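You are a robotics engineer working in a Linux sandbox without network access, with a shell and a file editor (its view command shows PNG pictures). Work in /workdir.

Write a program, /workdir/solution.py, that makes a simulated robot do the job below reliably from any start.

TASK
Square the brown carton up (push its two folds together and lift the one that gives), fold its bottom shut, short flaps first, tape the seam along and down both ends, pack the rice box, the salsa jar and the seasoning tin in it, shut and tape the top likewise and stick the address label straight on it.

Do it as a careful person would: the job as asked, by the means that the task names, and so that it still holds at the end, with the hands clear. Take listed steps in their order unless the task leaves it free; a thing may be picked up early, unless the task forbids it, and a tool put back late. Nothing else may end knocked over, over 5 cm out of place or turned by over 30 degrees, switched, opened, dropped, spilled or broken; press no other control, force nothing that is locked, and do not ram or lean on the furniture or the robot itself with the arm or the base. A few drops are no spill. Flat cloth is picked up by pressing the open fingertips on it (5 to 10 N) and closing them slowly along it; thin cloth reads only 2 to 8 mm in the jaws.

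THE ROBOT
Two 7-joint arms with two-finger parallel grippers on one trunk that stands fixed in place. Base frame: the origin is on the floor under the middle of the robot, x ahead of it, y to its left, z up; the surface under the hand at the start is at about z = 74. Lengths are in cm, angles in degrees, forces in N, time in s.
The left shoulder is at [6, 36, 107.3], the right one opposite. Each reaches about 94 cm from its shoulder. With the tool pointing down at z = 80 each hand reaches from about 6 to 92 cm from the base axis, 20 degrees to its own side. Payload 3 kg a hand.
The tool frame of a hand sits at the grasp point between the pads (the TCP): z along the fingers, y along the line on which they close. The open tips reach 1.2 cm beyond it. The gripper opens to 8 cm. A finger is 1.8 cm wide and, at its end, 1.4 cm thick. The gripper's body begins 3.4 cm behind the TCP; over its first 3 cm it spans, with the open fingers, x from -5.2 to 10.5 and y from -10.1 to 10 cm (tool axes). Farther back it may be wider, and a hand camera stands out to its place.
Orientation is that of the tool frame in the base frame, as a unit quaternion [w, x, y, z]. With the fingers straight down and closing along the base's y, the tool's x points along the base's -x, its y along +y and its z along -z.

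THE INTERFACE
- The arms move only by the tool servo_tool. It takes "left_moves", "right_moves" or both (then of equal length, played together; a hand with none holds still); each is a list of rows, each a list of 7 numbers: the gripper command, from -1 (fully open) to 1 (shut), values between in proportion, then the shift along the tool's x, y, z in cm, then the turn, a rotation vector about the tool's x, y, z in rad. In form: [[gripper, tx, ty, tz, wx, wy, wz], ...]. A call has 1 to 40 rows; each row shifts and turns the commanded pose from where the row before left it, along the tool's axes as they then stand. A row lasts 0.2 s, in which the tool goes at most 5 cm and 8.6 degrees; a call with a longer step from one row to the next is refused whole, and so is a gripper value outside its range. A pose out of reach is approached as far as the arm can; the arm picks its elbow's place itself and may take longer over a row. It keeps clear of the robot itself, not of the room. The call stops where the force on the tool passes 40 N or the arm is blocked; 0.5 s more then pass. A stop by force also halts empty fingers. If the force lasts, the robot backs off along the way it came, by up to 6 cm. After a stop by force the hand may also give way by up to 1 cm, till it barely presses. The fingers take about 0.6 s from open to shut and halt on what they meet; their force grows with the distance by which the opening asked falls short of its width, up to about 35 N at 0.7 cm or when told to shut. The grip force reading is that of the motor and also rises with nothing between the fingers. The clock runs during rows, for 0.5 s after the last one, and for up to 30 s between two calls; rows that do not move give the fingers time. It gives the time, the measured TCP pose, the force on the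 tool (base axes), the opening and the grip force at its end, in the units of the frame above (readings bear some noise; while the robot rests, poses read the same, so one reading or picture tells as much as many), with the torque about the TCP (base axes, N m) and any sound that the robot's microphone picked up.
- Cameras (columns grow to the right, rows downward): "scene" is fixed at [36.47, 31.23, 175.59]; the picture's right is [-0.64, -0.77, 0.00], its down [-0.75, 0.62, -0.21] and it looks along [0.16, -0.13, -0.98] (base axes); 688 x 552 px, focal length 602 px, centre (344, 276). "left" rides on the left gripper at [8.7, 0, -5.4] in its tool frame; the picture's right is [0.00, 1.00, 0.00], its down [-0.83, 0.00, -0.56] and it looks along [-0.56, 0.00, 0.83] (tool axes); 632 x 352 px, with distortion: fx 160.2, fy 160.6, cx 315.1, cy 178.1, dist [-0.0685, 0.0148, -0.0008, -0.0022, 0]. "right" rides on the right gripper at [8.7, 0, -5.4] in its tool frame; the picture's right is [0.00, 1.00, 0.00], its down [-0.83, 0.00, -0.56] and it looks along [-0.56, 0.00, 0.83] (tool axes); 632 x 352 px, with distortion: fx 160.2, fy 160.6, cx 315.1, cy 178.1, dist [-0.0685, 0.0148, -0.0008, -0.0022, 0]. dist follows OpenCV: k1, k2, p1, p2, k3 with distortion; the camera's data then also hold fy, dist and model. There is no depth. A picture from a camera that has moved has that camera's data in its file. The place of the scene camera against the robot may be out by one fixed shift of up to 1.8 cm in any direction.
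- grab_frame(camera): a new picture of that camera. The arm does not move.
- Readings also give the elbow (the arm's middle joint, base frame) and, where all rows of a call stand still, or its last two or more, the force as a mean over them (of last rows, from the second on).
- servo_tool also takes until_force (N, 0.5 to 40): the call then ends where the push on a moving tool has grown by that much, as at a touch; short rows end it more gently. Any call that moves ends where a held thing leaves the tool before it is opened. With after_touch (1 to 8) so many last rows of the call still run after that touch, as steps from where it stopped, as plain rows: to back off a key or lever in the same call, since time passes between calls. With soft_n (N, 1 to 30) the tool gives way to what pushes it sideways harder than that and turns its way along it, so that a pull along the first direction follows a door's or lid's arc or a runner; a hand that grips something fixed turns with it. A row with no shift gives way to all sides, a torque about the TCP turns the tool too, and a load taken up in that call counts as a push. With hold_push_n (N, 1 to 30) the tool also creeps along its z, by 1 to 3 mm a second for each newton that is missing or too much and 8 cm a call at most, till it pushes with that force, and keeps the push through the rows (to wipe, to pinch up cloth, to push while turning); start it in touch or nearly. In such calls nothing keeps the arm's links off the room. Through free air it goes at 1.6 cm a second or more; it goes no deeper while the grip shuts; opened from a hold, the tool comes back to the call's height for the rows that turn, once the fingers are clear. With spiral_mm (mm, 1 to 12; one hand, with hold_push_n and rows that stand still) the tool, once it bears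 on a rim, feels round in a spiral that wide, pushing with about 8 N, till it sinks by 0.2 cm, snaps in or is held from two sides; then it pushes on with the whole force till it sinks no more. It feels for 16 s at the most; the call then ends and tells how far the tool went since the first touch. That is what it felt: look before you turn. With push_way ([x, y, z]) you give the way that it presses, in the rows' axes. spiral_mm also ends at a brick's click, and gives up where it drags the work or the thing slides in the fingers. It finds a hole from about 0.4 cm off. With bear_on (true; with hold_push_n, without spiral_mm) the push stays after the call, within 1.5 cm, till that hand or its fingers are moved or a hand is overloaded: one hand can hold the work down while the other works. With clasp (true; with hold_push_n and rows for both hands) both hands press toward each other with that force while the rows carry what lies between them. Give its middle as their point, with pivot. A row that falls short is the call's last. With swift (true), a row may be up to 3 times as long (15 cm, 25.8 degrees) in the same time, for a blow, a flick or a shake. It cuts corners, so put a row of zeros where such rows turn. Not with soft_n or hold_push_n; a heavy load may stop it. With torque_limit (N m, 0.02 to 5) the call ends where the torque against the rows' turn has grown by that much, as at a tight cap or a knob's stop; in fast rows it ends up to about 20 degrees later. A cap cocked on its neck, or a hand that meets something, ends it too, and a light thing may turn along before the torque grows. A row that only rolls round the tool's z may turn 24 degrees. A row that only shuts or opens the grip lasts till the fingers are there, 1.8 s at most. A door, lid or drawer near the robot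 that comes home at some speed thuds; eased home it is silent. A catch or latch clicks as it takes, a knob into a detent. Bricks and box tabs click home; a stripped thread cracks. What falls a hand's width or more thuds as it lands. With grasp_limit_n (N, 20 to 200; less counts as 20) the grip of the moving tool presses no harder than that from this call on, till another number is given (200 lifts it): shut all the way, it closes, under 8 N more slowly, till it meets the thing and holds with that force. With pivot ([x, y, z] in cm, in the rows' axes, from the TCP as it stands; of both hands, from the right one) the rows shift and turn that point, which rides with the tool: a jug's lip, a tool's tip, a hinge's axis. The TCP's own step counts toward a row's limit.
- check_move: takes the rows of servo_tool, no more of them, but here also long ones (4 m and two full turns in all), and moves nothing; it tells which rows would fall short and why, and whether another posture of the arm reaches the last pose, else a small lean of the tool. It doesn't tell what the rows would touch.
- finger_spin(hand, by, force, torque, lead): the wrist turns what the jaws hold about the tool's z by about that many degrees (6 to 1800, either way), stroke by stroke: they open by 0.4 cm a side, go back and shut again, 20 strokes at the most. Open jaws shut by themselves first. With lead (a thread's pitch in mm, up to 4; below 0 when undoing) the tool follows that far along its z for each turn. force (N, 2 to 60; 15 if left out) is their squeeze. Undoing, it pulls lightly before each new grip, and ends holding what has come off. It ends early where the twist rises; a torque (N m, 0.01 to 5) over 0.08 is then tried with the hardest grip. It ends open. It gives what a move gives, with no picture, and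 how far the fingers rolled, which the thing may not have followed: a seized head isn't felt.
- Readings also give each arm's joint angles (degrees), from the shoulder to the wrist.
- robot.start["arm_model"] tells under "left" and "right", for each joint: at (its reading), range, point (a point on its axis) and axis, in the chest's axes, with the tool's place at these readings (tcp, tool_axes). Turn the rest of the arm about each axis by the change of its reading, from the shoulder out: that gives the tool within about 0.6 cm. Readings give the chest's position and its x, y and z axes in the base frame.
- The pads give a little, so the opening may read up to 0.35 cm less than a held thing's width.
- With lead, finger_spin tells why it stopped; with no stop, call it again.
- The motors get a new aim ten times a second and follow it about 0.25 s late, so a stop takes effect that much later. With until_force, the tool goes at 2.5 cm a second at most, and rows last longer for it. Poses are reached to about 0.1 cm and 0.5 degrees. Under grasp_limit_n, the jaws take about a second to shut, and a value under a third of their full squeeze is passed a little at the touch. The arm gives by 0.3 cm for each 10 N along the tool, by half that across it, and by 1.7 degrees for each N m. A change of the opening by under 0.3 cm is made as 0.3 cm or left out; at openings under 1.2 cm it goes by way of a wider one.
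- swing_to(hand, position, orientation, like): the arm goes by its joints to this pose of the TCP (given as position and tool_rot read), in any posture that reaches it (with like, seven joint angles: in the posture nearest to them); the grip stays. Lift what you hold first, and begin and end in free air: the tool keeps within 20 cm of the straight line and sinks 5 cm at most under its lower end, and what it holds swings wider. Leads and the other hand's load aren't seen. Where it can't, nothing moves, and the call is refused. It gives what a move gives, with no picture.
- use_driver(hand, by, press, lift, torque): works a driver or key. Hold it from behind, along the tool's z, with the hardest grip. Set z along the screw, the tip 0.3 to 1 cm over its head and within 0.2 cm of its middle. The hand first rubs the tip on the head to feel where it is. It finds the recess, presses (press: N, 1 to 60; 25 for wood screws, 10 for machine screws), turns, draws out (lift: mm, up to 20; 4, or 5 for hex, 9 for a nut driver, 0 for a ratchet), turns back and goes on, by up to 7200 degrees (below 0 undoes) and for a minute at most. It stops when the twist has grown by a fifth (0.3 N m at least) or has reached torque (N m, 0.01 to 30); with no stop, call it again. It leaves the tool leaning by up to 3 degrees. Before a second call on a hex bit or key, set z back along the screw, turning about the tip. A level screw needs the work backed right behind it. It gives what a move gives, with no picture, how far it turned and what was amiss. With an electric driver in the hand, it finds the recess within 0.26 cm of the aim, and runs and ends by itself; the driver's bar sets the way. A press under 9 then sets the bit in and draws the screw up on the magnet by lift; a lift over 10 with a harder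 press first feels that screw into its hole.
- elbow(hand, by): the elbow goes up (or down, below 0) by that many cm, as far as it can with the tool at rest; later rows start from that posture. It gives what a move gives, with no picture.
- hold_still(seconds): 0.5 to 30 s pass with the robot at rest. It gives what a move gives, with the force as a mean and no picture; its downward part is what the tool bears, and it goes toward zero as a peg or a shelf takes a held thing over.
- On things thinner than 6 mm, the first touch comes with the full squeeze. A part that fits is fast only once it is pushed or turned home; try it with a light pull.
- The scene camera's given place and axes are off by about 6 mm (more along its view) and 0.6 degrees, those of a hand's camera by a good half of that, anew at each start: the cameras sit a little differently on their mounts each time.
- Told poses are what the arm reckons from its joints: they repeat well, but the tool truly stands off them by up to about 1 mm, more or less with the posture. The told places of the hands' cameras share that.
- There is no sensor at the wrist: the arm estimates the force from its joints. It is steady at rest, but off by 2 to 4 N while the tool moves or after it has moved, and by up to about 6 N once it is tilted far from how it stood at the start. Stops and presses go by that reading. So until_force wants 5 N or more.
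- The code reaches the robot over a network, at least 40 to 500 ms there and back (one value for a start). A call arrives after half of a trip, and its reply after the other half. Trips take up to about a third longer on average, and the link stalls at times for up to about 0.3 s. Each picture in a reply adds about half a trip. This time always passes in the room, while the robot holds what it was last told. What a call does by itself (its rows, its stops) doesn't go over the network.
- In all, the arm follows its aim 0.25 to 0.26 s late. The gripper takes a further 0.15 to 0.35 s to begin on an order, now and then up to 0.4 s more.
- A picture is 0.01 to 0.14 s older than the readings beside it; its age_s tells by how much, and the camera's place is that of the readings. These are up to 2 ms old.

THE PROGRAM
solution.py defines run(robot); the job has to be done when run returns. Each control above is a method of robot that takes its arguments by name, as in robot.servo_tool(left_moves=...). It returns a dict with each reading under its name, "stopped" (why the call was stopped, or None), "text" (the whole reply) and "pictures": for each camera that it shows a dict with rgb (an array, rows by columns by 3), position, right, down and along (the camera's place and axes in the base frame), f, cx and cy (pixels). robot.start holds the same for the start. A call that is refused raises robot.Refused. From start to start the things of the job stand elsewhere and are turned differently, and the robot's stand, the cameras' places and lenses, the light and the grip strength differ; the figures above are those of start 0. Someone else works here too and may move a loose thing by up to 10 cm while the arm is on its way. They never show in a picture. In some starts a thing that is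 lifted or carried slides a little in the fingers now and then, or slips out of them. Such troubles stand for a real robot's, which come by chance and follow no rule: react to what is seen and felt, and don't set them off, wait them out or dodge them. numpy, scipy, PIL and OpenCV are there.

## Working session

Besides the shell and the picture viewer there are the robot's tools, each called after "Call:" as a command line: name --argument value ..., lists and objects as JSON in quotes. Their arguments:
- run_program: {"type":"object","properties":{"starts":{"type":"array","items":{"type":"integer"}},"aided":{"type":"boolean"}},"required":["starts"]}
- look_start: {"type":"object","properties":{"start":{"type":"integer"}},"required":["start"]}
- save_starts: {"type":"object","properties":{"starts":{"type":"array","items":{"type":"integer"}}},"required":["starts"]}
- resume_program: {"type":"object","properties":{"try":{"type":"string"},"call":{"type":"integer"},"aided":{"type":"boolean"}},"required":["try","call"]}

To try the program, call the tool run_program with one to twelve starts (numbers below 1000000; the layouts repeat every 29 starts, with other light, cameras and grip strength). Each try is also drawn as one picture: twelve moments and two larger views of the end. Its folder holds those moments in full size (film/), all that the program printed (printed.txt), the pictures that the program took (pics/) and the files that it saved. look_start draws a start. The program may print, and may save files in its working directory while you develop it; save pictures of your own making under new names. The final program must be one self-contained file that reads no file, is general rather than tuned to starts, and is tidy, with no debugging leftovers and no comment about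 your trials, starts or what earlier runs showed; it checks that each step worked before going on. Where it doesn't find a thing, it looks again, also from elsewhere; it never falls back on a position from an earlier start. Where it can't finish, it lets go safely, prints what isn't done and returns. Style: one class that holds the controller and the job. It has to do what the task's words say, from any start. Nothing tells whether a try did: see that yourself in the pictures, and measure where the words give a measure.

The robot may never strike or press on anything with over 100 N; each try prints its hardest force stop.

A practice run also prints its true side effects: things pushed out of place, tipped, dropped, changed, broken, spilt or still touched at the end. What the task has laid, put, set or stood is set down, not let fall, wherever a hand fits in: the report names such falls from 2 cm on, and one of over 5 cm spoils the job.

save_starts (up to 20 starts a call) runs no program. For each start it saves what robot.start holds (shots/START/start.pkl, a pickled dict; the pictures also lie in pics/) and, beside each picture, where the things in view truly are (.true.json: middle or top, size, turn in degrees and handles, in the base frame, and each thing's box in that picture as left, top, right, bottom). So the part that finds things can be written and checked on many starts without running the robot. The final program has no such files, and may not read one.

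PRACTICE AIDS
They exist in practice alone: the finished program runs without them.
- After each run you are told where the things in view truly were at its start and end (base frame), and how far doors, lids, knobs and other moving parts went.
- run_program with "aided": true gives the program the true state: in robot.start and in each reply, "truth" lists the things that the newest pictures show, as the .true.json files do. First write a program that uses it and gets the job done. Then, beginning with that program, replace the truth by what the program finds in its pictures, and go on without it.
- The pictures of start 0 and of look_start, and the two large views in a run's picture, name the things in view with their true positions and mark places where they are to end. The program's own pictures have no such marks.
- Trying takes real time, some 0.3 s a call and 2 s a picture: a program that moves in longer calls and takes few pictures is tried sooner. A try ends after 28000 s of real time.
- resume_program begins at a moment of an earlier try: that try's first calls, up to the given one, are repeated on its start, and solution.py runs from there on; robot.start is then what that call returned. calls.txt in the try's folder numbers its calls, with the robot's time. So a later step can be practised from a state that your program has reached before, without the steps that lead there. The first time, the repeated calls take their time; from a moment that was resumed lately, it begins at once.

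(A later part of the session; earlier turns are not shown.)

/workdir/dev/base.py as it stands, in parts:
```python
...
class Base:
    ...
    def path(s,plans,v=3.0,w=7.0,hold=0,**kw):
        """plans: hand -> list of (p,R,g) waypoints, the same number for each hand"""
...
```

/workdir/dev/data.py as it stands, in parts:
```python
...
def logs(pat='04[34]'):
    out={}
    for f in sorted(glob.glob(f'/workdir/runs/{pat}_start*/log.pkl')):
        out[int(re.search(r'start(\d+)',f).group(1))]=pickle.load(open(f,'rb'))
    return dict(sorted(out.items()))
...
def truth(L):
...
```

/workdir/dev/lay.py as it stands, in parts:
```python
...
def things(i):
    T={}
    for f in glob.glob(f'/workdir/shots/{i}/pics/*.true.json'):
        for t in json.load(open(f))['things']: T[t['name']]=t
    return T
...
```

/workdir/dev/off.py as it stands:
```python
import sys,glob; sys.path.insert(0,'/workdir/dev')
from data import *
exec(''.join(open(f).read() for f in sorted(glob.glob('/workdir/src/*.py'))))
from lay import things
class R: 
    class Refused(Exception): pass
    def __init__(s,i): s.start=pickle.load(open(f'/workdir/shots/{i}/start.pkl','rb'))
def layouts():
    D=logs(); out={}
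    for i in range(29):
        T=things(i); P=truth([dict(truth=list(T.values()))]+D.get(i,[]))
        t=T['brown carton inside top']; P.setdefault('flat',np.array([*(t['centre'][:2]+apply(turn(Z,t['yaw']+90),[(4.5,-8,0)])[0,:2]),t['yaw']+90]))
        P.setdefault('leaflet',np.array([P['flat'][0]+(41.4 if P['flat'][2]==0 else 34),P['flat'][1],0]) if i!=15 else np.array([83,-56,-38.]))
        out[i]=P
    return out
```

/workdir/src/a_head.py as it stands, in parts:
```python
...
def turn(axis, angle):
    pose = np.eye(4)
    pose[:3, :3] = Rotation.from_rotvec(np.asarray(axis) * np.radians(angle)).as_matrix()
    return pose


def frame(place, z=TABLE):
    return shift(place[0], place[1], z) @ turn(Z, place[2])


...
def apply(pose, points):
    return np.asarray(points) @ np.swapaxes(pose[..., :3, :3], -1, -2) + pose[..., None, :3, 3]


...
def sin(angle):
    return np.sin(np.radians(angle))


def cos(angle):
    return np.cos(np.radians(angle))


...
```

```bash
cd /workdir; cat dev/ex.py; cat dev/base.py | head -120; cat dev/data.py dev/lay.py dev/see.py
```

```text
from base import *
from plan import *
def square(b,cx,y0,top=150,shift=11.5):
    g=0.0
    def W(th,psi,e,sh=0,tl=None,tr=None):
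        t,p=np.radians(th),np.radians(psi); a=t-p
        H=V(cx,y0+sh,74.35)
        FL=H+23*V(0,np.cos(p),np.sin(p)); FR=H+16*V(0,-np.cos(a),np.sin(a))
        if tl is None: tl=np.interp(th-psi,[30,80],[0,45])
        if tr is None: tr=np.interp(psi,[20,70],[0,45])
        RL=rot(X,-tl)@frame(-Z,x=Y); RR=rot(X,tr)@frame(-Z,x=-Y)
        k=np.interp(th,[2,60],[0,0.3])
        pl=FL+Y*(k-e)-RL@V(-0.9,0,np.interp(psi,[0,10],[1.0,0.4])); pr=FR-Y*(k-e)-RR@V(-0.9,0,0.45)
        return (pl,RL,g),(pr,RR,g)
    l,r=W(2,0,-1.0)
    b.path({'left':[(l[0]+Z*20,l[1],g),(l[0]+Z*2,),l],'right':[(r[0]+Z*20,r[1],g),(r[0]+Z*2,),r]})
    b.both(*W(2,0,1.05),hold=2,v=0.5); b.st()
    def psi(th): return np.interp(th,[10,30,50,90,130,160],[0,6,20,37,55,68])
    def sweep(ws,tag):
        b.path({'left':[w[0] for w in ws],'right':[w[1] for w in ws]},hold=2,v=1.0); b.st(tag); b.carton()
    def sh(t): return np.interp(t,[50,125],[0,shift])
    f=lambda ths:[W(t,psi(t),np.interp(t,[6,12,20,30,50],[1.05,.7,.4,.25,0]),sh(t)) for t in ths]
    sweep(f([4,6,9,12,16,20,25,30,35,40,45,50]),50)
    sweep(f(range(55,121,5)),120)
    sweep(f(list(range(125,top,5))+[top]),top); b.note(b.r.hold_still(seconds=25)); b.carton()
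    sweep([W(t,np.interp(t,[95,top],[60,psi(top)]),0,shift,tl=45,tr=45) for t in range(125,99,-5)],100)
    sweep([W(t,p,0,shift,tl=45,tr=tr) for t,p,tr in ((97,65,42),(95,72,38),(93,80,35),(92,86,34))],92)
    l,r=b.cmd['left'][0],b.cmd['right'][0]
    b.both((l+Y*6,),(r-Y*2,),v=0.5,hold=2); b.st(); b.carton()
    b.both((l+Y*9+Z*3,),(r-Y*3+Z*14,)); b.carton(); b.snap('scene','s2')
def roll(b,c,grip_off,c2,a0=-45,a1=45,t=50,half=8.2,lift=3,sq=0.7):
    """c: carton centre now; c2: its centre after"""
    g=0.0-0.65
    def W(cc,a,d,turned):
        out=[]
        for sg in (1,-1):
            R=rot(Y,a)@rot(X,-sg*t)@frame(-Z,x=sg*Y)
            out.append((cc+rot(Y,turned)@grip_off+Y*sg*(half+d)-R@V(-0.9,0,1.2),R,g))
        return out
    def run(ws,tag,**kw):
        b.path({'left':[w[0] for w in ws],'right':[w[1] for w in ws]},hold=2,**kw); b.st(tag); b.carton()
    run([W(c+Z*8,a0,8,0),W(c,a0,6,0)],'pre')
    run([W(c,a0,-sq,0)],'clasp',v=0.7)
    hi=max(c[2],c2[2],74+17.5)+0.5
    ws=[W(V(c[0],c[1],hi),a0,-sq,0)]
    for k in np.linspace(0,1,16)[1:]:
        cc=c+(c2-c)*k; cc[2]=hi; ws.append(W(cc,a0+(a1-a0)*k,-sq,(a1-a0)*k))
    run(ws,'turned',v=2)
    run([W(c2+Z*0.1,a1,-sq,a1-a0)],'down',v=1)
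    run([W(c2+Z*0.1,a1,3,a1-a0),W(c2+Z*12,a1,5,a1-a0)],'free',v=1.5)
def both_path(b,ws,tag='',**kw):
    r=b.path({'left':[w[0] for w in ws],'right':[w[1] for w in ws]},**kw); b.st(tag); b.carton(); return r
def standup(b,c,c2,t=30):
    def W(cc,a,back,g,lean=0):
        out=[]
        for sg,dz in ((1,6.5),(-1,-4)):
            R=rot(Y,a)@rot(Y,-(90-t))@DOWN
            p=cc+rot(Y,a)@V(-12.2,sg*7.95+lean*dz,dz)-R@V(0,0,back)
            out.append((p,R,g))
        return out
    up=lambda w,d:[(x[0]+Z*d,x[1],x[2]) for x in w]
    both_path(b,[[(b.pos('left')+V(-5,3,8),),(b.pos('right')+V(-5,-3,14),)],[(c+V(-19,20,18),),(c+V(-19,-20,8),)]],'x')
    both_path(b,[W(c,0,6,-0.3,.14),W(c,0,0,-0.3,.14)],'at',v=2)
    both_path(b,[W(c,0,0,1,.14)],'grip',hold=4)
    hi=74+17.8
    ws=[W(V(c[0],c[1],hi),0,0,1)]
    for k in np.linspace(0,1,16)[1:]:
        cc=c+(c2-c)*k; cc[2]=hi; ws.append(W(cc,90*k,0,1))
    both_path(b,ws,'turned',v=2)
    both_path(b,[W(c2+Z*0.1,90,0,1)],'down',v=1,hold=1)
    both_path(b,[W(c2+Z*0.1,90,0,0)],'open',hold=3)
    both_path(b,[up(W(c2,90,0,0),5)],'up')
def show(b,*keys):
    for t in b.last['truth']:
        if any(k in t['name'] for k in keys): print('     ',t['name'][6:],t.get('centre'),t.get('pivot'),t.get('axis'))
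def fl(b,tag=''):
    tr={t['name']:t for t in b.last.get('truth',[])}
    o=' '.join(f"{n.split()[2][:2]}{n.split()[3][0].upper()}{t['now']:.0f}" for n,t in sorted(tr.items()) if 'now' in t and 'carton' in n and (abs(t['now'])>0.5 or 'bottom' in n) and 'back wall' not in n and 'right wall' not in n)
    t=tr.get('brown carton')
    print(tag,'t%.0f'%b.last['time'],'L',b.force('left'),'R',b.force('right'),o,t and (t['centre'],t['yaw'],t['tilt']),(b.last.get('stopped') or '')[:60],b.last.get('heard') or '')
def two(b,L,R,tag,v=1.5,hold=2,**kw):
    b.path({k:w for k,w in(('left',L),('right',R)) if w},v=v,hold=hold,**kw); fl(b,tag)
def shut(b,c,yaw,z0):
    """z0: height of the long flaps' hinges"""
    e=rot(Z,yaw)@X; n=rot(Z,yaw)@Y
    P=lambda x,y,h: c+e*x+n*y+Z*(z0+h+1.2)
    RL=frame(-Z,x=n); RR=frame(-Z,x=-n)
    far=lambda s,h:(P(11.65-s-4,4.0,h-0.35),RL,-1)
    near=lambda s,h:(P(-11.65+s-5.4,-3,h-0.35),RR,-1)
    b.swing('right',[near(-2,17),near(-1,6),near(4,0)]); b.swing('left',[far(-1.5,17),far(-1,6),far(7.65,0)])
    two(b,[far(-1.5,6.8)],[near(-1.5,6.8)],'pre',v=3)
    arc=((0,7),(1.2,6.6),(2.6,5.7),(4,4),(5,2),(5.2,0))
    two(b,[far(*p) for p in arc],[near(*p) for p in arc],'mid')
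    two(b,[far(5.6,0.7),far(7.65,0.7),far(7.65,0.1)],[near(5.2,-0.3)]*3,'both held')
    RR2=frame(-Z,x=e)
    rl=lambda s,h:(P(6.5,-8.2+s-5.4,h),RR2,-1)
    two(b,None,[near(3,3),near(0,10)],'off',v=3)
    two(b,None,[(P(-16,-18,10),),(P(-4,-20,12),RR2),rl(-2,10),rl(-1.2,7.4)],'pre',v=3)
    two(b,None,[rl(*p) for p in((-0.2,7.4),(1,6.4),(2,5.4))],'a')
    two(b,None,[rl(*p) for p in((3.2,4.2),(4.3,2.2),(4.6,0.25))],'right shut')
    RL2=frame(-Z,x=-e)
    ll=lambda s,h:(P(-5,8.2-s-4,h),RL2,-1)
    two(b,[(P(0,4,10),)],None,'up',v=3); b.snap('scene','a')
    two(b,[(P(-5,8,11),RL2),ll(-1.2,10),ll(-1.2,7.4)],None,'pre',v=3)
    two(b,[ll(*p) for p in((-0.2,7.4),(1,6.4),(2,5.4))],None,'a')
    two(b,[ll(*p) for p in((3.2,4.2),(4,2.2),(4.2,0.1))],None,'left shut')
    two(b,None,[rl(4.6,5),rl(-5,10)],'right off',v=3); b.snap('scene','b')
def shut2(b,c,yaw,z0):
    e=rot(Z,yaw)@X; n=rot(Z,yaw)@Y
    def S(s,h):
        out=[]
        for sg in(1,-1):
            R=rot(Z,-10)@frame(-Z,x=sg*n); inw=-sg*e; k=np.sign(R[:,1]@inw)
            out.append((c+sg*e*(11.65-s)+Z*(z0-0.35+h)-R@V(0,5.4*k,1.2),R,-1))
        return out
    def Lg(s,h):
        out=[]
        for sg in(1,-1):
            R=rot(e,-sg*20)@frame(-Z,x=sg*n)
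            out.append((c+sg*n*(8.2-s)+Z*(z0+h)-R@V(-0.9,0,1.2),R,-1))
        return out
    def mv(f,pts,tag,**kw):
        ws=[f(*p) for p in pts]; two(b,[w[0] for w in ws],[w[1] for w in ws],tag,**kw)
    for i,h in((1,'right'),(0,'left')): b.swing(h,[S(-2,17)[i],S(-2,6)[i],S(3,-4)[i],Lg(-2,10)[i],Lg(4,0)[i]])
    mv(S,[(-1.5,7)],'pre',v=3)
    mv(S,[(0,7),(1.2,6.6),(2.6,5.2),(3.6,3),(3.8,0)],'90')
    mv(S,[(3.8,-2),(3.4,-3.7)],'150')
    mv(S,[(2.7,-3.8)],'165')
    mv(S,[(3.6,-3.5),(3.8,0),(3,4),(0,12)],'rel',v=2.5)
    two(b,[(c+e*14+n*14+Z*(z0+13),),Lg(-5,12)[0]],[(c-e*14-n*14+Z*(z0+13),),Lg(-5,12)[1]],'x',v=3)
    mv(Lg,[(-1.5,7)],'pre',v=3)
    mv(Lg,[(0,7),(1.2,6.6),(2.6,5.7)],'a'); mv(Lg,[(3.6,4.5)],'b'); mv(Lg,[(4.3,2.5),(4.5,0.3)],'90')
    mv(Lg,[(4,4),(-1,9),(-8,12)],'rel',v=3)
GU=-4.0
def gun_pose(c,yaw,z0,x,h,phi,y=0):
    """roller centre at x along the seam, h over the hinge plane"""
    e=rot(Z,yaw)@X; n=rot(Z,yaw)@Y; p=np.radians(phi)
    u=e*np.cos(p)-Z*np.sin(p); v=e*np.sin(p)+Z*np.cos(p)
    return (c+e*x+n*y+Z*(z0+h)-u*(14.2-GU)+v*3.45,frame(n,x=-u),1)
def gun_grasp(gc,gyaw):
    u=rot(Z,gyaw)@X; v=rot(Z,gyaw)@Y
    return gc+u*GU-v*1.7,frame(-Z,x=-u)
def hold_pose(c,yaw,z0,x,h,tilt=40):
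    e=rot(Z,yaw)@X; n=rot(Z,yaw)@Y
    R=rot(n,-tilt)@frame(-Z,x=-e)
    return (c+e*x+Z*(z0+h)-R@V(0.9*np.sign(tilt),0,1.2),R,-1)
def ft(b,tag,h='right'):
    fl(b,tag); t=[t for t in b.last['truth'] if 'tape' in t['name']]
    print('      T',b.last[h+'_wrist_torque'],'w',b.width(h),[(x['name'],x.get('centre'),x.get('yaw'),x.get('tilt')) for x in t])
def flip(b,c,yaw,c2,sq=0.45,el0=25,el1=42):
    e=rot(Z,yaw)@X; n=rot(Z,yaw)@Y
    def W(cc,z,a,el,d):
        out=[]
        for sg in(1,-1):
            R=rot(e,sg*el)@rot(n,a)@frame(-sg*n,x=Z)
            k=-1 if a>90 else 1
            out.append((cc+Z*z+n*sg*(8.35+d)-R@V(0.75*k*np.clip(el/8,0,1),0,1.2),R,-1))
        return out
    def mv(pts,tag,**kw):
        ws=[W(*p) for p in pts]; two(b,[w[0] for w in ws],[w[1] for w in ws],tag,**kw)
    pre=[(c,107,0,el0,8),(c,87.3,0,el0,3)]
    air=[(c,97,0,el0,-sq),(c,97,0,8,-sq),(c,97,0,0,-sq)]
    turn=[(c+(c2-c)*a/180,97,a,0,-sq) for a in range(20,181,20)]
    fin=[(c2,96,180,8,-sq),(c2,90,180,el1,-sq)]
    for i,h in((1,'right'),(0,'left')): b.swing(h,[W(*p)[i] for p in pre+air+turn+fin+[(c2,79,180,el1,0)]])
    mv(pre,'pre',v=3); mv([(c,87.3,0,el0,-sq)],'clasp',v=0.7)
    mv(air[:1],'up'); mv(air[1:],'level'); mv(turn[:4],'80');b.snap('scene','f1'); mv(turn[4:],'180'); mv(fin,'tilted')
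    for z in(82,81,80.5,80): mv([(c2,z,180,el1,-sq)],z)
    mv([(c2,80,180,el1,2),(c2,100,180,el1,6)],'free'); b.snap('scene','f2')
def clasp_pose(p,n,a,d,g=-1):
    """p grip centre; a roll about n (0 = camera up); d gap to wall"""
    out=[]
    for sg in(1,-1):
        R=rot(n,a)@frame(-sg*n,x=Z)
        out.append((p+n*sg*(8.35+d+1.2),R,g))
    return out
def cmv(b,ws,tag,**kw):
    b.path({'left':[w[0] for w in ws],'right':[w[1] for w in ws]},hold=2,**kw)
    print(tag,'t%.0f'%b.last['time'],b.force('left'),b.force('right'),b.joints('left').round(0),b.joints('right').round(0)); b.carton()
def quarter(b,c0,yaw0,c1,yaw1,off,a0,da,below,g=-1,sq=0.6,swing=False):
    """c0,c1 body centres; off: grip offset (e_world, z) at start; below: corners (e,z) rel. centre at start"""
    def W(k,d,lift=None):
        yaw=yaw0+(yaw1-yaw0)*k; n=rot(Z,yaw)@Y; e=rot(Z,yaw)@X; Rk=rot(n,da*k)
        c=c0+(c1-c0)*k
        low=min((Rk@(e*x+Z*z))[2] for x,z in below)
        c[2]=74-low+(1.5 if lift is None else lift)
        return clasp_pose(c+Rk@(e*off[0]+Z*off[1]),n,a0+da*k,d,g)
    up=lambda w,d:[(x[0]+Z*d,x[1],x[2]) for x in w]
    turn=[W(k,-sq) for k in np.linspace(0,1,13)]
    if swing:
        for i,h in((1,'right'),(0,'left')): b.swing(h,[up(W(0,6,0),24)[i],W(0,4,0)[i]]+[w[i] for w in turn])
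    cmv(b,[W(0,3.5,0)],'pre',v=3); cmv(b,[W(0,1,0)],'near',v=1.5); cmv(b,[W(0,-sq,0)],'clasp',v=0.5)
    cmv(b,turn[:1],'lift',v=1); cmv(b,turn[1:7],'half',v=2); cmv(b,turn[7:],'turned',v=2)
    cmv(b,[W(1,-sq,0)],'down',v=0.7); cmv(b,[W(1,1,0),W(1,3.5,0)],'free',v=1)
def SL(c,yaw,z0):
    e=rot(Z,yaw)@X; n=rot(Z,yaw)@Y
    def S(s,h,y=0):
        out=[]
        for sg in(1,-1):
            R=frame(-Z,x=sg*n); inw=-sg*e; k=np.sign(R[:,1]@inw)
            out.append((c+sg*e*(11.65-s)+sg*n*y+Z*(z0-0.35+h)-R@V(0,5.4*k,1.2),R,-1))
        return out
    def Lg(s,h):
        out=[]
        for sg in(1,-1):
            R=rot(e,-sg*20)@frame(-Z,x=sg*n)
            out.append((c+sg*n*(8.2-s)+Z*(z0+h)-R@V(-0.9,0,1.2),R,-1))
        return out
    return S,Lg
def mv(b,f,pts,tag,**kw):
    ws=[f(*p) for p in pts]; two(b,[w[0] for w in ws],[w[1] for w in ws],tag,**kw)
def spread(b,c,yaw,z0=84.4,sa=85,la=45):
    S,Lg=SL(c,yaw,z0); e=rot(Z,yaw)@X; n=rot(Z,yaw)@Y
    for i,h in((1,'right'),(0,'left')): b.swing(h,[S(2.8,22)[i],S(2.8,6)[i],S(-4,1)[i],Lg(3.6,12)[i],Lg(0,4)[i]])
    mv(b,S,[(2.8,6.2)],'in',v=3)
    mv(b,S,[(1.4-6.3*np.sin(a),6.3*np.cos(a)+0.2*np.sin(a)) for a in np.radians(np.linspace(0,sa,7))],'short out')
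    mv(b,S,[(-2,6),(-1,12)],'rel',v=2.5)
    two(b,[(c+e*12+n*12+Z*(z0+14),),Lg(3.6,12)[0]],[(c-e*12-n*12+Z*(z0+14),),Lg(3.6,12)[1]],'x',v=3)
    mv(b,Lg,[(3.6,6)],'in',v=3)
    mv(b,Lg,[(1.9-6*np.sin(a),6*np.cos(a)+0.6) for a in np.radians(np.linspace(0,la,5))],'long out')
    mv(b,Lg,[(2,8),(0,14),(-10,24)],'rel',v=3)
def pack(b,h,name,c,yaw,x,y,cam,tilt=6,off=0,depth=1.8,wide=False):
    t=b.truth[name]; e=rot(Z,yaw)@X; n=rot(Z,yaw)@Y; H=t['size'][2]; w=t['size'][0 if wide else 1]
    best=None
    for k in((0,180) if 'jar' not in name else (0,90,180,270)):
        u=rot(Z,t['yaw']+k+90*wide)@X; R=frame(-Z,x=u); p=np.array(t['centre'])+Z*(H/2-depth+1.2)-u*off
        T=rot(n,-np.sign(x)*tilt); R2=T@frame(-Z,x=cam*n)
        edge=c+e*(x-np.sign(x)*w/2)+n*y+Z*74.65
        p2=edge+T@(e*np.sign(x)*w/2+Z*(H-depth+1.2))
        ws=[(p+Z*30,R),(p,R),(p+Z*22,R),(p2+Z*22,R2),(p2,R2)]
        q,cost,_=kin(b,h).best(dense(ws),near=b.joints(h))
        if best is None or cost<best[0]: best=(cost,ws)
    ws=best[1]; b.g[h]=-1; b.swing(h,ws); b.go(h,*ws[1],v=3,hold=1); b.grip(h,1); b.st('grip')
    b.path({h:ws[2:4]},hold=2); b.st('carry'); p2,R2=ws[4]
    b.go(h,p2+Z*1,R2,hold=2,v=2); fl(b,'low'); b.go(h,p2,R2,hold=2,v=0.5); fl(b,'down'); b.snap('scene',name[:3])
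    g=1-(w+1.2)/4; b.go(h,None,None,g,hold=4); b.go(h,p2+Z*3+e*np.sign(x)*0.3,v=1); b.go(h,p2+Z*24); b.go(h,p2+Z*26+(Y*20 if h=='left' else -Y*20))
    b.snap('scene'); t=b.truth[name]; print('   ',name,t['centre'],t['yaw'],t['tilt']); fl(b,'out')


def shut3(b,c,yaw,z0=84.4):
    S,Lg=SL(c,yaw,z0); e=rot(Z,yaw)@X; n=rot(Z,yaw)@Y
    def F(s,h,y): return [S(s+9.4,h,y)[0],S(s,h,y)[1]]
    for i,h in((1,'right'),(0,'left')): b.swing(h,[F(-7.5,22,0)[i],F(-7.5,4,0)[i],F(5,0,4)[i],Lg(-5,12)[i],Lg(4,0)[i]])
    mv(b,F,[(-7,4.8,0)],'pre',v=3)
    mv(b,F,[(-5,5,0),(-2.5,6.3,0),(0,6.8,0.5)],'up')
    mv(b,F,[(1.2,6.6,1.5),(2.6,5.7,2.7),(4,4,3.5),(5,2.4,4.5),(5.2,0.6,4.5)],'90')
    two(b,[F(5.6,0.6,4.5)[0],F(7.65,0.6,4.5)[0],F(7.65,0.1,4.5)[0]],[F(5.2,-0.2,4.5)[1]]*3,'both held')
    two(b,None,[F(4,3,4.5)[1],F(2,11,4.5)[1],(c-e*10-n*14+Z*(z0+13),),Lg(-5.5,11)[1],Lg(-4.3,6.3)[1]],'off',v=3); b.snap('scene','a')
    arc=[(-2.5,6.6),(0,7),(1.2,6.6),(2.6,5.7),(3.4,4.5),(4,2.5),(4.2,0.3)]
    two(b,None,[Lg(*p)[1] for p in arc[:4]],'a'); two(b,None,[Lg(*p)[1] for p in arc[4:]],'right shut'); b.snap('scene','b')
    two(b,[F(7.65,11,4.5)[0],Lg(-5.5,11)[0],Lg(-4.3,6.3)[0]],None,'off',v=3)
    two(b,[Lg(*p)[0] for p in arc],None,'left shut')
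    mv(b,Lg,[(4,4),(-1,9),(-8,22)],'rel',v=3)
def tape(b,c,yaw,z0,gc,gyaw):
    B=(c,yaw,z0); G=lambda *a: gun_pose(*B,*a); H=lambda *a: hold_pose(*B,*a)
    def gg(pts,tag,v=1.0):
        b.path({'right':[G(*p) for p in pts]},v=v,hold=2,w=5); ft(b,tag)
    p,R=gun_grasp(V(gc[0],gc[1],76.6),gyaw); b.g['right']=-0.2
    way=[(p+Z*30,R),(p,R),(p+Z*30,R),G(15,14,90),G(15,-5,90),G(12,1,90),G(-3,1,90),G(-7,1,32),G(-13,1,32),G(-13,-7,32)]
    b.swing('right',way); b.go('right',p,R,hold=1); b.grip('right',1); b.st('gun')
    b.swing('left',[H(-8.5,22),H(-8.5,0),H(-8.5,10),H(7,10,0),H(7,0,0)])
    two(b,[H(-8.5,8)],None,'pre',v=3); two(b,[H(-8.5,-0.35)],None,'held')
    b.path({'right':way[2:5]}); gg([(12.3,-5,90)],'wall',0.5)
    gg([(12.3,-0.3,90)],'up'); gg([(12.1,0.5,90),(11.5,0.95,90),(10.5,1.0,90)],'corner',v=0.5); gg([(-3,1.0,90)],'top')
    two(b,[H(-8.5,3),(H(-8.5,6)[0]+V(-3,20,10),)],None,'away',v=3)
    gg([(-4,1.0,75),(-5,1.0,60),(-6,.9,45),(-7,.85,32)],'tilted')
    two(b,[(H(7,10,0)[0]+Y*12,H(7,10,0)[1]),H(7,10,0),H(7,2,0)],None,'over',v=3); two(b,[H(7,-0.4,0)],None,'held')
    gg([(-11.5,.85,32)],'edge'); gg([(-12.6,0.85,32),(-13.2,0.2,32),(-13.2,-1,32),(-12.6,-1.3,32)],'corner',v=0.5)
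    gg([(-12.6,-7,32)],'down'); b.snap('scene','s1')
    gg([(-16,-7,32)],'back'); gg([(-19,-7,32)],'back'); gg([(-23,-7,32)],'back')
    two(b,[H(7,20,0)],None,'up',v=3); b.snap('scene','s2')
    b.path({'right':[G(-23,10,32),(p+Z*20,R),(p+Z*1,R)]}); b.go('right',p,R,v=0.7,hold=1); b.grip('right',-0.2); b.go('right',p+Z*25)
import numpy as np, cv2, time, pickle, json
from scipy.spatial.transform import Rotation as Rot
np.set_printoptions(precision=2, suppress=True, linewidth=160)
X,Y,Z=np.eye(3)
def unit(v):
    v=np.asarray(v,float); return v/np.linalg.norm(v)
def rot(axis,deg): return Rot.from_rotvec(unit(axis)*np.radians(deg)).as_matrix()
def frame(z,x=None,y=None):
    z=unit(z)
    if x is not None:
        x=unit(np.asarray(x,float)-np.dot(x,z)*z); y=np.cross(z,x)
    else:
        y=unit(np.asarray(y,float)-np.dot(y,z)*z); x=np.cross(y,z)
    return np.column_stack([x,y,z])
DOWN=frame(-Z,x=-X)
def down(yaw=0): return rot(Z,yaw)@DOWN
def V(*a): return np.array(a,float)
def extra(rep):
    known=('position','tool_rot','force','wrist_torque','grip_width','joint angles','elbow','axes','time','z of')
    return [l for l in rep['text'].split('\n') if not l.split(':')[0].endswith(known)]
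class Base:
    fatal=True
    def __init__(s,robot):
        s.r=robot; s.last=robot.start; s.truth={}
        s.g={}
        for h in('left','right'):
            w=robot.start[h+'_grip_width']; s.g[h]=-1.0 if w>7.8 else 1.0
        s.note(robot.start); s.cmd={h:(s.pos(h),s.ori(h)) for h in('left','right')}
    def note(s,rep):
        if 'left_position' in rep: s.last=rep
        for l in rep.get('text','').split('\n'):
            if l.startswith('heard'): print('   >>',l,'t',rep.get('time'))
        tr=rep.get('truth')
        if tr:
            if isinstance(tr,dict): tr=tr.get('things',tr)
            for t in tr: s.truth[t['name']]=t
        return rep
    def pos(s,h): return np.array(s.last[h+'_position'],float)
    def ori(s,h):
        w,x,y,z=s.last[h+'_tool_rot']; return Rot.from_quat([x,y,z,w]).as_matrix()
    def force(s,h): return np.array(s.last[h+'_force'],float)
    def width(s,h): return s.last[h+'_grip_width']
    def path(s,plans,v=3.0,w=7.0,hold=0,**kw):
        """plans: hand -> list of (p,R,g) waypoints, the same number for each hand"""
        cur={h:s.cmd[h] for h in plans}; rows={h:[] for h in plans}
        n_wp=len(next(iter(plans.values())))
        for i in range(n_wp):
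            n=1; tg={}
            for h in plans:
                wp=plans[h][i]; p0,R0=cur[h]
                p=p0 if wp[0] is None else np.asarray(wp[0],float); R=R0 if len(wp)<2 or wp[1] is None else wp[1]
                if len(wp)>2 and wp[2] is not None: s.g[h]=wp[2]
                rv=Rot.from_matrix(R0.T@R).as_rotvec(); tg[h]=(p,R,rv)
                n=max(n,int(np.ceil(np.linalg.norm(p-p0)/v-1e-6)),int(np.ceil(np.degrees(np.linalg.norm(rv))/w-1e-6)))
            for h in plans:
                p,R,rv=tg[h]; p0,R0=cur[h]
                for k in range(n):
                    Rk=R0@Rot.from_rotvec(rv*k/n).as_matrix()
                    rows[h].append([float(s.g[h]),*map(float,Rk.T@(p-p0)/n),*map(float,rv/n)])
                cur[h]=(p,R)
        for h in plans: rows[h]+=[[float(s.g[h]),0,0,0,0,0,0]]*hold
        N=len(next(iter(rows.values())))
        for a in range(0,N,40):
            rep=s.note(s.r.servo_tool(**{h+'_moves':rows[h][a:a+40] for h in plans},**kw))
            if rep['stopped']: break
        for h in plans:
            s.cmd[h]=cur[h] if not rep['stopped'] and not kw.get('hold_push_n') and not kw.get('soft_n') else (s.pos(h),s.ori(h))
            if np.linalg.norm(s.cmd[h][0]-s.pos(h))>1.5:
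                print('  !! short',h,s.cmd[h][0],s.pos(h),s.last[h+'_joint angles'],extra(rep)); s.cmd[h]=(s.pos(h),s.ori(h))
                if s.fatal: raise SystemExit
        if rep['stopped'] and s.fatal and not kw.get('until_force'):
            s.st('STOP'); print(rep['stopped']); s.snap('scene','stop'); raise SystemExit
        return rep
    def go(s,h,p=None,R=None,g=None,**kw): return s.path({h:[(p,R,g)]},**kw)
    def both(s,L,Rr,**kw): return s.path({'left':[L],'right':[Rr]},**kw)
    def grip(s,h,g,**kw): return s.go(h,None,None,g,hold=3,**kw)
    def snap(s,cam,name=None):
        rep=s.note(s.r.grab_frame(camera=cam)); pic=rep['pictures'][cam]
        if name:
            cv2.imwrite(name+'.png',pic['rgb'][:,:,::-1]); pickle.dump((pic,rep.get('truth')),open(name+'.pkl','wb'))
        return pic
    def st(s,tag=''):
        L=s.last
        print(tag,'t=%.1f'%L['time'],*[f"| {h[0]} {s.pos(h)} F{s.force(h)} w{L[h+'_grip_width']} g{L[h+'_finger_force']}" for h in('left','right')],(L.get('stopped') or '')[:75],L.get('heard') or '')
    def lookat(s,h,target,along,dist,xhint=None,**kw):
        along=unit(along)
        al=unit([-0.5627,0,0.8266]); dn=unit([-0.8266,0,-0.5627])
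        Ct=np.column_stack([[0,1,0],dn,al])
        d=unit(np.asarray(xhint,float)-np.dot(xhint,along)*along)
        Cw=np.column_stack([np.cross(d,along),d,along])
        R=Cw@Ct.T
        p=np.asarray(target)-along*dist-R@V(8.7,0,-5.4)
        return p,R
def project(pic,P):
    P=np.asarray(P,float); d=P-pic['position']
    z=d@pic['along']; x=(d@pic['right'])/z; y=(d@pic['down'])/z
    if 'dist' in pic:
        k1,k2,p1,p2,k3=pic['dist']; r2=x*x+y*y; k=1+k1*r2+k2*r2*r2+k3*r2**3
        x,y=x*k+2*p1*x*y+p2*(r2+2*x*x), y*k+p1*(r2+2*y*y)+2*p2*x*y
    return np.stack([pic['cx']+pic['f']*x,pic['cy']+pic.get('fy',pic['f'])*y],-1)
def ray(pic,uv):
    uv=np.asarray(uv,float); x=(uv[...,0]-pic['cx'])/pic['f']; y=(uv[...,1]-pic['cy'])/pic.get('fy',pic['f'])
    if 'dist' in pic:
        k1,k2,p1,p2,k3=pic['dist']; x0,y0=x,y
        for _ in range(30):
            r2=x*x+y*y; k=1+k1*r2+k2*r2*r2+k3*r2**3
            x,y=(x0-2*p1*x*y-p2*(r2+2*x*x))/k,(y0-p1*(r2+2*y*y)-2*p2*x*y)/k
    return x[...,None]*pic['right']+y[...,None]*pic['down']+pic['along']
def rectify(pic,o,ex,ey,xr,yr,s,grid=1):
    xs=np.arange(xr[0],xr[1],1/s); ys=np.arange(yr[1],yr[0],-1/s)
    P=np.asarray(o)+xs[None,:,None]*np.asarray(ex)+ys[:,None,None]*np.asarray(ey)
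    uv=project(pic,P).astype(np.float32)
    im=cv2.remap(pic['rgb'][:,:,::-1].copy(),uv[...,0],uv[...,1],cv2.INTER_CUBIC)
    im=np.clip(im*1.5,0,255).astype(np.uint8)
    if grid:
        for x in np.arange(np.ceil(xr[0]/grid)*grid,xr[1],grid):
            for y in np.arange(np.ceil(yr[0]/grid)*grid,yr[1],grid):
                cv2.circle(im,(int((x-xr[0])*s),int((yr[1]-y)*s)),1,(0,255,0) if (x%5==0 and y%5==0) else (255,255,0),-1)
            if x%(2*grid)==0: cv2.putText(im,'%g'%x,(int((x-xr[0])*s)-4,10),0,0.35,(0,255,255),1)
        for y in np.arange(np.ceil(yr[0]/grid)*grid,yr[1],grid):
import pickle,glob,re,numpy as np
np.set_printoptions(precision=2, suppress=True, linewidth=170)
def logs(pat='04[34]'):
    out={}
    for f in sorted(glob.glob(f'/workdir/runs/{pat}_start*/log.pkl')):
        out[int(re.search(r'start(\d+)',f).group(1))]=pickle.load(open(f,'rb'))
    return dict(sorted(out.items()))
NAMES={'rice':'rice box','jar':'salsa jar','tin':'seasoning tin','gun':'red tape gun','label':'address label','feeder':'label feeder','leaflet':'leaflet'}
def truth(L):
    T={}
    for e in L:
        for t in e['truth'] or []: T[t['name']]=t
    P={}
    for k,n in NAMES.items():
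        if n in T: P[k]=np.array([*T[n]['centre'][:2],T[n]['yaw']+(90 if k in('label','feeder','leaflet') else 0)])
    if 'brown carton' in T:
        t=T['brown carton']; a=np.radians(t['yaw']); P['flat']=np.array([t['centre'][0]+8*np.cos(a),t['centre'][1]+8*np.sin(a),t['yaw']+90])
    return P
if __name__=='__main__':
    for s,L in logs().items():
        P=truth(L); print(s,{k:v.round(0).astype(int).tolist() for k,v in P.items() if k in('flat','leaflet','gun')},[k for k in NAMES if k not in P])
import sys; sys.path.insert(0,'/workdir/dev')
from base import *
import glob
def things(i):
    T={}
    for f in glob.glob(f'/workdir/shots/{i}/pics/*.true.json'):
        for t in json.load(open(f))['things']: T[t['name']]=t
    return T
if __name__=='__main__':
    S=2.2; tiles=[]
    for i in range(29):
        T=things(i); im=np.full((int(90*S),int(140*S),3),255,np.uint8)
        P=lambda p:(int((75-p[1])*S),int((105-p[0])*S))
        def box(c,l,w,yaw,col,th=1):
            e=rot(Z,yaw)@X; n=rot(Z,yaw)@Y
            cv2.polylines(im,[np.array([P(np.array(c)+e*a*l/2+n*b*w/2) for a,b in((1,1),(1,-1),(-1,-1),(-1,1))])],True,col,th)
        for x in(30,50,70,90): cv2.line(im,P((x,75)),P((x,-65)),(235,235,235))
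        for y in(-36,0,36): cv2.line(im,P((15,y)),P((105,y)),(235,235,235))
        row=[]
        for n,t in T.items():
            if n=='brown carton':
                e=rot(Z,t['yaw'])@X; c=np.array(t['centre'])+e*8; box(c,39,26.2,t['yaw'],(30,90,160),2)
                bf=T.get('brown carton front bottom flap')
                if bf: cv2.circle(im,P(bf['centre']),3,(0,0,0),-1)
                row.append(('C',c[:2].round(0).tolist(),t['yaw']+90))
            elif 'carton' in n: continue
            elif 'size' in t and 'centre' in t:
                col={'rice':(0,200,230),'sals':(0,0,255),'seas':(0,160,0),'red ':(255,0,255),'addr':(150,150,150),'labe':(0,0,0)}.get(n[:4],(255,0,0))
                box(t['centre'],t['size'][0],t['size'][1],t['yaw'],col,1+(n[:4] in('rice','sals','seas')))
                if 'handles' in t: cv2.circle(im,P(t['handles'][0]),3,col,-1)
        cv2.putText(im,str(i),(3,14),0,0.5,(0,0,0),1); cv2.rectangle(im,(0,0),(im.shape[1]-1,im.shape[0]-1),(0,0,0)); tiles.append(im)
        print(i,row,[n for n in ('rice box','salsa jar','seasoning tin','red tape gun','address label') if n not in T])
    tiles.append(tiles[0]*0)
    cv2.imwrite('/tmp/lay.png',np.vstack([np.hstack(tiles[r*5:r*5+5]) for r in range(6)]))
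import sys; sys.path.insert(0,'/workdir/dev')
from data import *
for f in ('a_head','a_models','b_sight'): exec(open(f'/workdir/src/{f}.py').read())
def views(L,tag,cal=True):
    out=[]
    for e in L:
        if e['tag']==tag and e['cam']!='scene':
            h=e['cam']; T=e['pose'][h]
            f=[x for x in L if x['cam']==h][0]
            if 'err' not in f: f['err']=mount_error(f['pic'],f['pose'][h])
            out.append(prepare_view(make_view(e['pic'],T[:3,:3]@f['err']*cal),np.r_[e['balls']['left'],e['balls']['right']]))
    return out
def overlay(view,name,place,half=10,S=16,ev=None,z=None):
    model=MODELS[name]; z=z or TABLE+max(p[:,2].max() for _,p in model)
    c=np.concatenate(outlines(view,model,place,z)); c=(c.min(0)+c.max(0))/2
    xs,ys=np.meshgrid(c[0]+np.arange(-half,half,1/S),c[1]+np.arange(-half,half,1/S))
    px=project(view,np.dstack([xs,ys,np.full_like(xs,z)])); rgb=sample(view['rgb'],px); seen=sample(view['seen'],px)
    im=np.uint8(np.clip(rgb[:,:,::-1]*120*(.6+.4*seen[...,None]),0,255))
    if ev: im=np.uint8(127+127*evidence(rgb,ev)*seen)[...,None].repeat(3,2)
    im=np.ascontiguousarray(im)
    for o in outlines(view,model,place,z): cv2.polylines(im,[cv2.convexHull(np.int32((o-c+half)*S*16))],True,(255,255,0),1,shift=4)
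    return im[::-1]
def grid(ims,cols,f='/tmp/m.png'):
    H=max(i.shape[0] for i in ims); W=max(i.shape[1] for i in ims)
    ims=[np.pad(i,((0,H-i.shape[0]),(0,W-i.shape[1]),(0,0))) for i in ims]
    while len(ims)%cols: ims.append(ims[0]*0)
    cv2.imwrite(f,np.vstack([np.hstack(ims[i:i+cols]) for i in range(0,len(ims),cols)]))
```

View /workdir/start0/pics/000_scene.png

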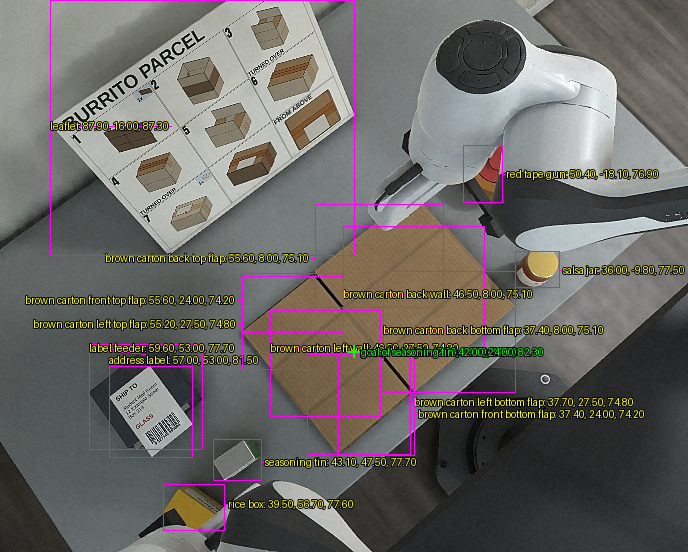

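```bash
cd /workdir; cat > dev/lay2.py <<'EOF'
import sys; sys.path.insert(0,'/workdir/dev')
from off import *
S=2.0
def draw(P,tag,extra=()):
    im=np.full((int(95*S),int(150*S),3),255,np.uint8)
    Q=lambda p:(int((80-p[1])*S),int((110-p[0])*S))
    for x in(30,50,70,90): cv2.line(im,Q((x,80)),Q((x,-70)),(225,225,225))
    for y in(-36,0,36): cv2.line(im,Q((15,y)),Q((110,y)),(225,225,225))
    C={'flat':(30,90,160),'rice':(0,200,230),'jar':(0,0,255),'tin':(0,160,0),'gun':(255,0,255),'label':(0,0,0),'leaflet':(255,0,0)}
    for n,p in list(P.items())+list(extra):
        if n not in MODELS: continue
        for _,pts in MODELS[n]:
            h=cv2.convexHull(np.int32([Q(q) for q in apply(frame(p),pts)])); cv2.polylines(im,[h],True,C.get(n,(0,140,255)),1)
    cv2.putText(im,str(tag),(3,14),0,0.5,(0,0,0),1); cv2.rectangle(im,(0,0),(im.shape[1]-1,im.shape[0]-1),(0,0,0)); return im
def sheet(tiles,f='/tmp/lay.png',cols=5):
    while len(tiles)%cols: tiles.append(tiles[0]*0)
    cv2.imwrite(f,np.vstack([np.hstack(tiles[r:r+cols]) for r in range(0,len(tiles),cols)]))
if __name__=='__main__':
    L=layouts(); sheet([draw(P,i) for i,P in L.items()])
    for i,P in L.items(): print(i,P['flat'].round(0),P['leaflet'].round(0),[k for k in('rice','jar','tin','gun','label') if k not in P])
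EOF
python dev/lay2.py
```

```text
Traceback (most recent call last):
  File "/workdir/dev/lay2.py", line 19, in <module>
    L=layouts(); sheet([draw(P,i) for i,P in L.items()])
  File "/workdir/dev/off.py", line 12, in layouts
    t=T['brown carton inside top']; P.setdefault('flat',np.array([*(t['centre'][:2]+apply(turn(Z,t['yaw']+90),[(4.5,-8,0)])[0,:2]),t['yaw']+90]))
      ~^^^^^^^^^^^^^^^^^^^^^^^^^^^
KeyError: 'brown carton inside top'
```

View /tmp/lay.png

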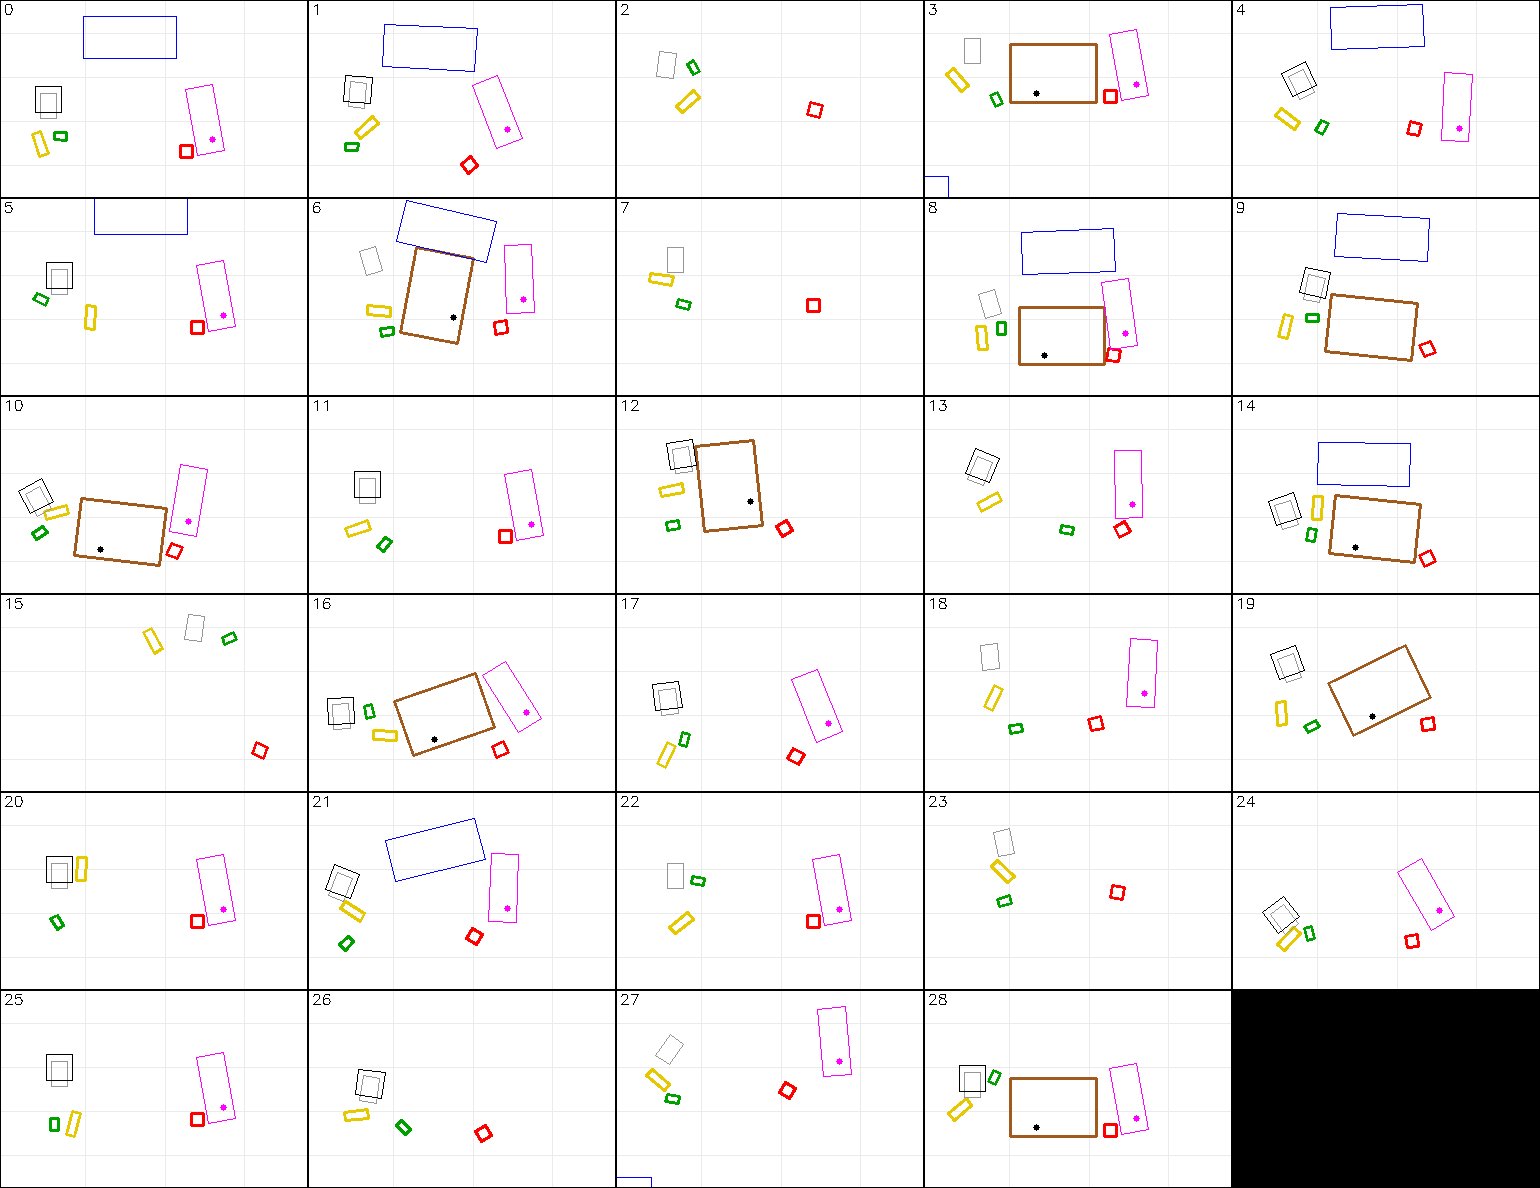

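```bash
cd /workdir; python - <<'EOF'
import sys; sys.path.insert(0,'/workdir/dev')
from off import *
D=logs()
for i in range(29):
    T=things(i); P=truth([dict(truth=list(T.values()))]+D.get(i,[]))
    print(i,[k for k in('flat','leaflet','rice','jar','tin','gun','label') if k not in P], [ (n[13:],t.get('centre'),t.get('yaw')) for n,t in T.items() if 'carton' in n and 'flat' not in P][:3])
print(json.dumps(things(28)['brown carton inside top']) if 0 else things(28).keys())
for n,t in things(28).items():
    if 'carton' in n: print(n,t.get('centre'),t.get('yaw'),t.get('size'))
EOF
```

```text
0 [] []
1 [] []
2 [] []
3 ['leaflet'] []
4 [] []
5 [] []
6 [] []
7 ['leaflet'] []
8 [] []
9 [] []
10 ['leaflet'] []
11 ['flat', 'leaflet'] [('inside', None, -90.0), ('back bottom flap', [42.4, 3.0, 75.1], None), ('left bottom flap', [42.7, 22.5, 74.8], None)]
12 [] []
13 ['leaflet'] []
14 [] []
15 ['leaflet'] []
16 ['leaflet'] []
17 ['flat', 'leaflet'] [('inside', None, -80.0), ('back bottom flap', [41.0, 10.5, 75.1], None), ('back wall', [50.0, 12.0, 75.1], None)]
18 ['flat', 'leaflet'] [('inside', None, -13.0), ('left bottom flap', [50.9, 12.3, 74.8], None), ('front bottom flap', [54.2, 11.1, 74.2], None)]
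19 ['leaflet', 'gun'] []
20 ['flat', 'leaflet'] [('inside', None, -110.0), ('left bottom flap', [56.1, 28.2, 74.8], None), ('back wall', [57.6, 6.9, 75.1], None)]
21 ['flat'] [('inside', None, -71.0), ('back wall', [53.7, 18.2, 75.1], None), ('back top flap', [62.3, 21.2, 75.1], None)]
22 ['flat', 'leaflet'] [('inside', None, -90.0), ('back wall', [56.5, 3.0, 75.1], None), ('back bottom flap', [47.4, 3.0, 75.1], None)]
23 ['flat', 'leaflet', 'gun'] [('inside', None, -93.0), ('back bottom flap', [50.7, 4.2, 75.1], None), ('left bottom flap', [52.2, 23.7, 74.8], None)]
24 ['flat', 'leaflet'] [('inside', None, -96.0), ('back wall', [42.5, 7.4, 75.1], None), ('back bottom flap', [33.4, 8.4, 75.1], None)]
25 ['flat', 'leaflet'] [('inside', None, -90.0), ('back bottom flap', [47.4, 3.0, 75.1], None), ('back wall', [56.5, 3.0, 75.1], None)]
26 ['flat', 'leaflet', 'gun'] [('inside', None, -96.0), ('back bottom flap', [51.5, 10.1, 75.1], None), ('left bottom flap', [54.1, 29.5, 74.8], None)]
27 ['flat', 'leaflet'] [('inside', None, -117.0), ('back wall', [67.3, 11.9, 75.1], None), ('back top flap', [75.5, 7.8, 75.1], None)]
28 [] []
dict_keys(['brown carton', 'rice box', 'brown carton inside', 'salsa jar', 'seasoning tin', 'address label', 'brown carton back wall', 'brown carton back bottom flap', 'brown carton back top flap', 'brown carton front bottom flap', 'brown carton left wall', 'brown carton left bottom flap', 'label feeder', 'brown carton front top flap', 'brown carton left top flap', 'red tape gun'])
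brown carton [51.5, 24.0, 74.2] -90.0 [23.0, 10.1, 0.4]
brown carton inside None -90.0 [21.8, 14.8]
brown carton back wall [51.5, 8.0, 75.1] None None
brown carton back bottom flap [42.4, 8.0, 75.1] None None
brown carton back top flap [60.6, 8.0, 75.1] None None
brown carton front bottom flap [42.4, 24.0, 74.2] None None
brown carton left wall [51.5, 27.5, 74.8] None None
brown carton left bottom flap [42.7, 27.5, 74.8] None None
brown carton front top flap [60.6, 24.0, 74.2] None None
brown carton left top flap [60.2, 27.5, 74.8] None None
```

```bash
cd /workdir; python - <<'EOF'
import re
s=open('dev/off.py').read()
i=s.index('def layouts')
s=s[:i]+'''def layouts():
    D=logs(); out={}
    REL={'back wall':(0,-8),'back bottom flap':(-9.1,-8),'left bottom flap':(-8.8,11.5),'left wall':(0,11.5),'front bottom flap':(-9.1,8),'back top flap':(9.1,-8)}
    for i in range(29):
        T=things(i); P=truth([dict(truth=list(T.values()))]+D.get(i,[]))
        if 'flat' not in P:
            yaw=T['brown carton inside']['yaw']+90
            n=[n for n in REL if 'brown carton '+n in T][0]
            P['flat']=np.array([*(np.array(T['brown carton '+n]['centre'][:2])-apply(turn(Z,yaw),[(*REL[n],0)])[0,:2]),yaw])
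        f=P['flat']; a=f[2] if abs(f[2])<45 else 0
        P.setdefault('leaflet',np.array([f[0]+(41.4 if f[2]==0 else 34)*cos(a),f[1]+34*sin(a),a]) if i!=15 else np.array([83,-56,-38.]))
        P.setdefault('gun',np.array([P['jar'][0]+17,P['jar'][1]-12,5.]))
        P.pop('feeder',None)
        out[i]=P
    return out
'''
open('dev/off.py','w').write(s)
EOF
python dev/lay2.py
```

```text
0 [46. 16.  0.] [88. 16.  0.] []
1 [50. 20. 80.] [83. 20. -3.] []
2 [68. 11. 10.] [99. 10.  4.] []
3 [72. 16.  0.] [113.  16.   0.] []
4 [57. 12. 80.] [93.  9.  2.] []
5 [56. 11.  0.] [98. 11.  0.] []
6 [61. 16. 79.] [ 90.  12. -13.] []
7 [66. 11.  0.] [108.  11.   0.] []
8 [42. 12.  0.] [81. 10.  2.] []
9 [46. 12. -6.] [87.  7. -3.] []
10 [43. 20. -7.] [77. 16. -7.] []
11 [52. 11.  0.] [93. 11.  0.] []
12 [64. 24. 96.] [98.  8.  0.] []
13 [61. 16. 13.] [95. 23. 13.] []
14 [45. 10. -6.] [74. 15. -1.] []
15 [ 62. -29. -26.] [ 83. -56. -38.] []
16 [50. 13. 19.] [82. 24. 19.] []
17 [49. 20. 10.] [82. 26. 10.] []
18 [64. 18. 77.] [98. 18.  0.] []
19 [61.  8. 26.] [92. 23. 26.] []
20 [ 60.  14. -20.] [ 92.   3. -20.] []
21 [51. 26. 19.] [79. 17. 14.] []
22 [56. 11.  0.] [98. 11.  0.] []
23 [60. 12. -3.] [94. 10. -3.] []
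24 [43. 15. -6.] [77. 12. -6.] []
25 [56. 11.  0.] [98. 11.  0.] []
26 [61. 17. -6.] [95. 14. -6.] []
27 [ 71.  19. -27.] [101.   4. -27.] []
28 [52. 16.  0.] [93. 16.  0.] []
```

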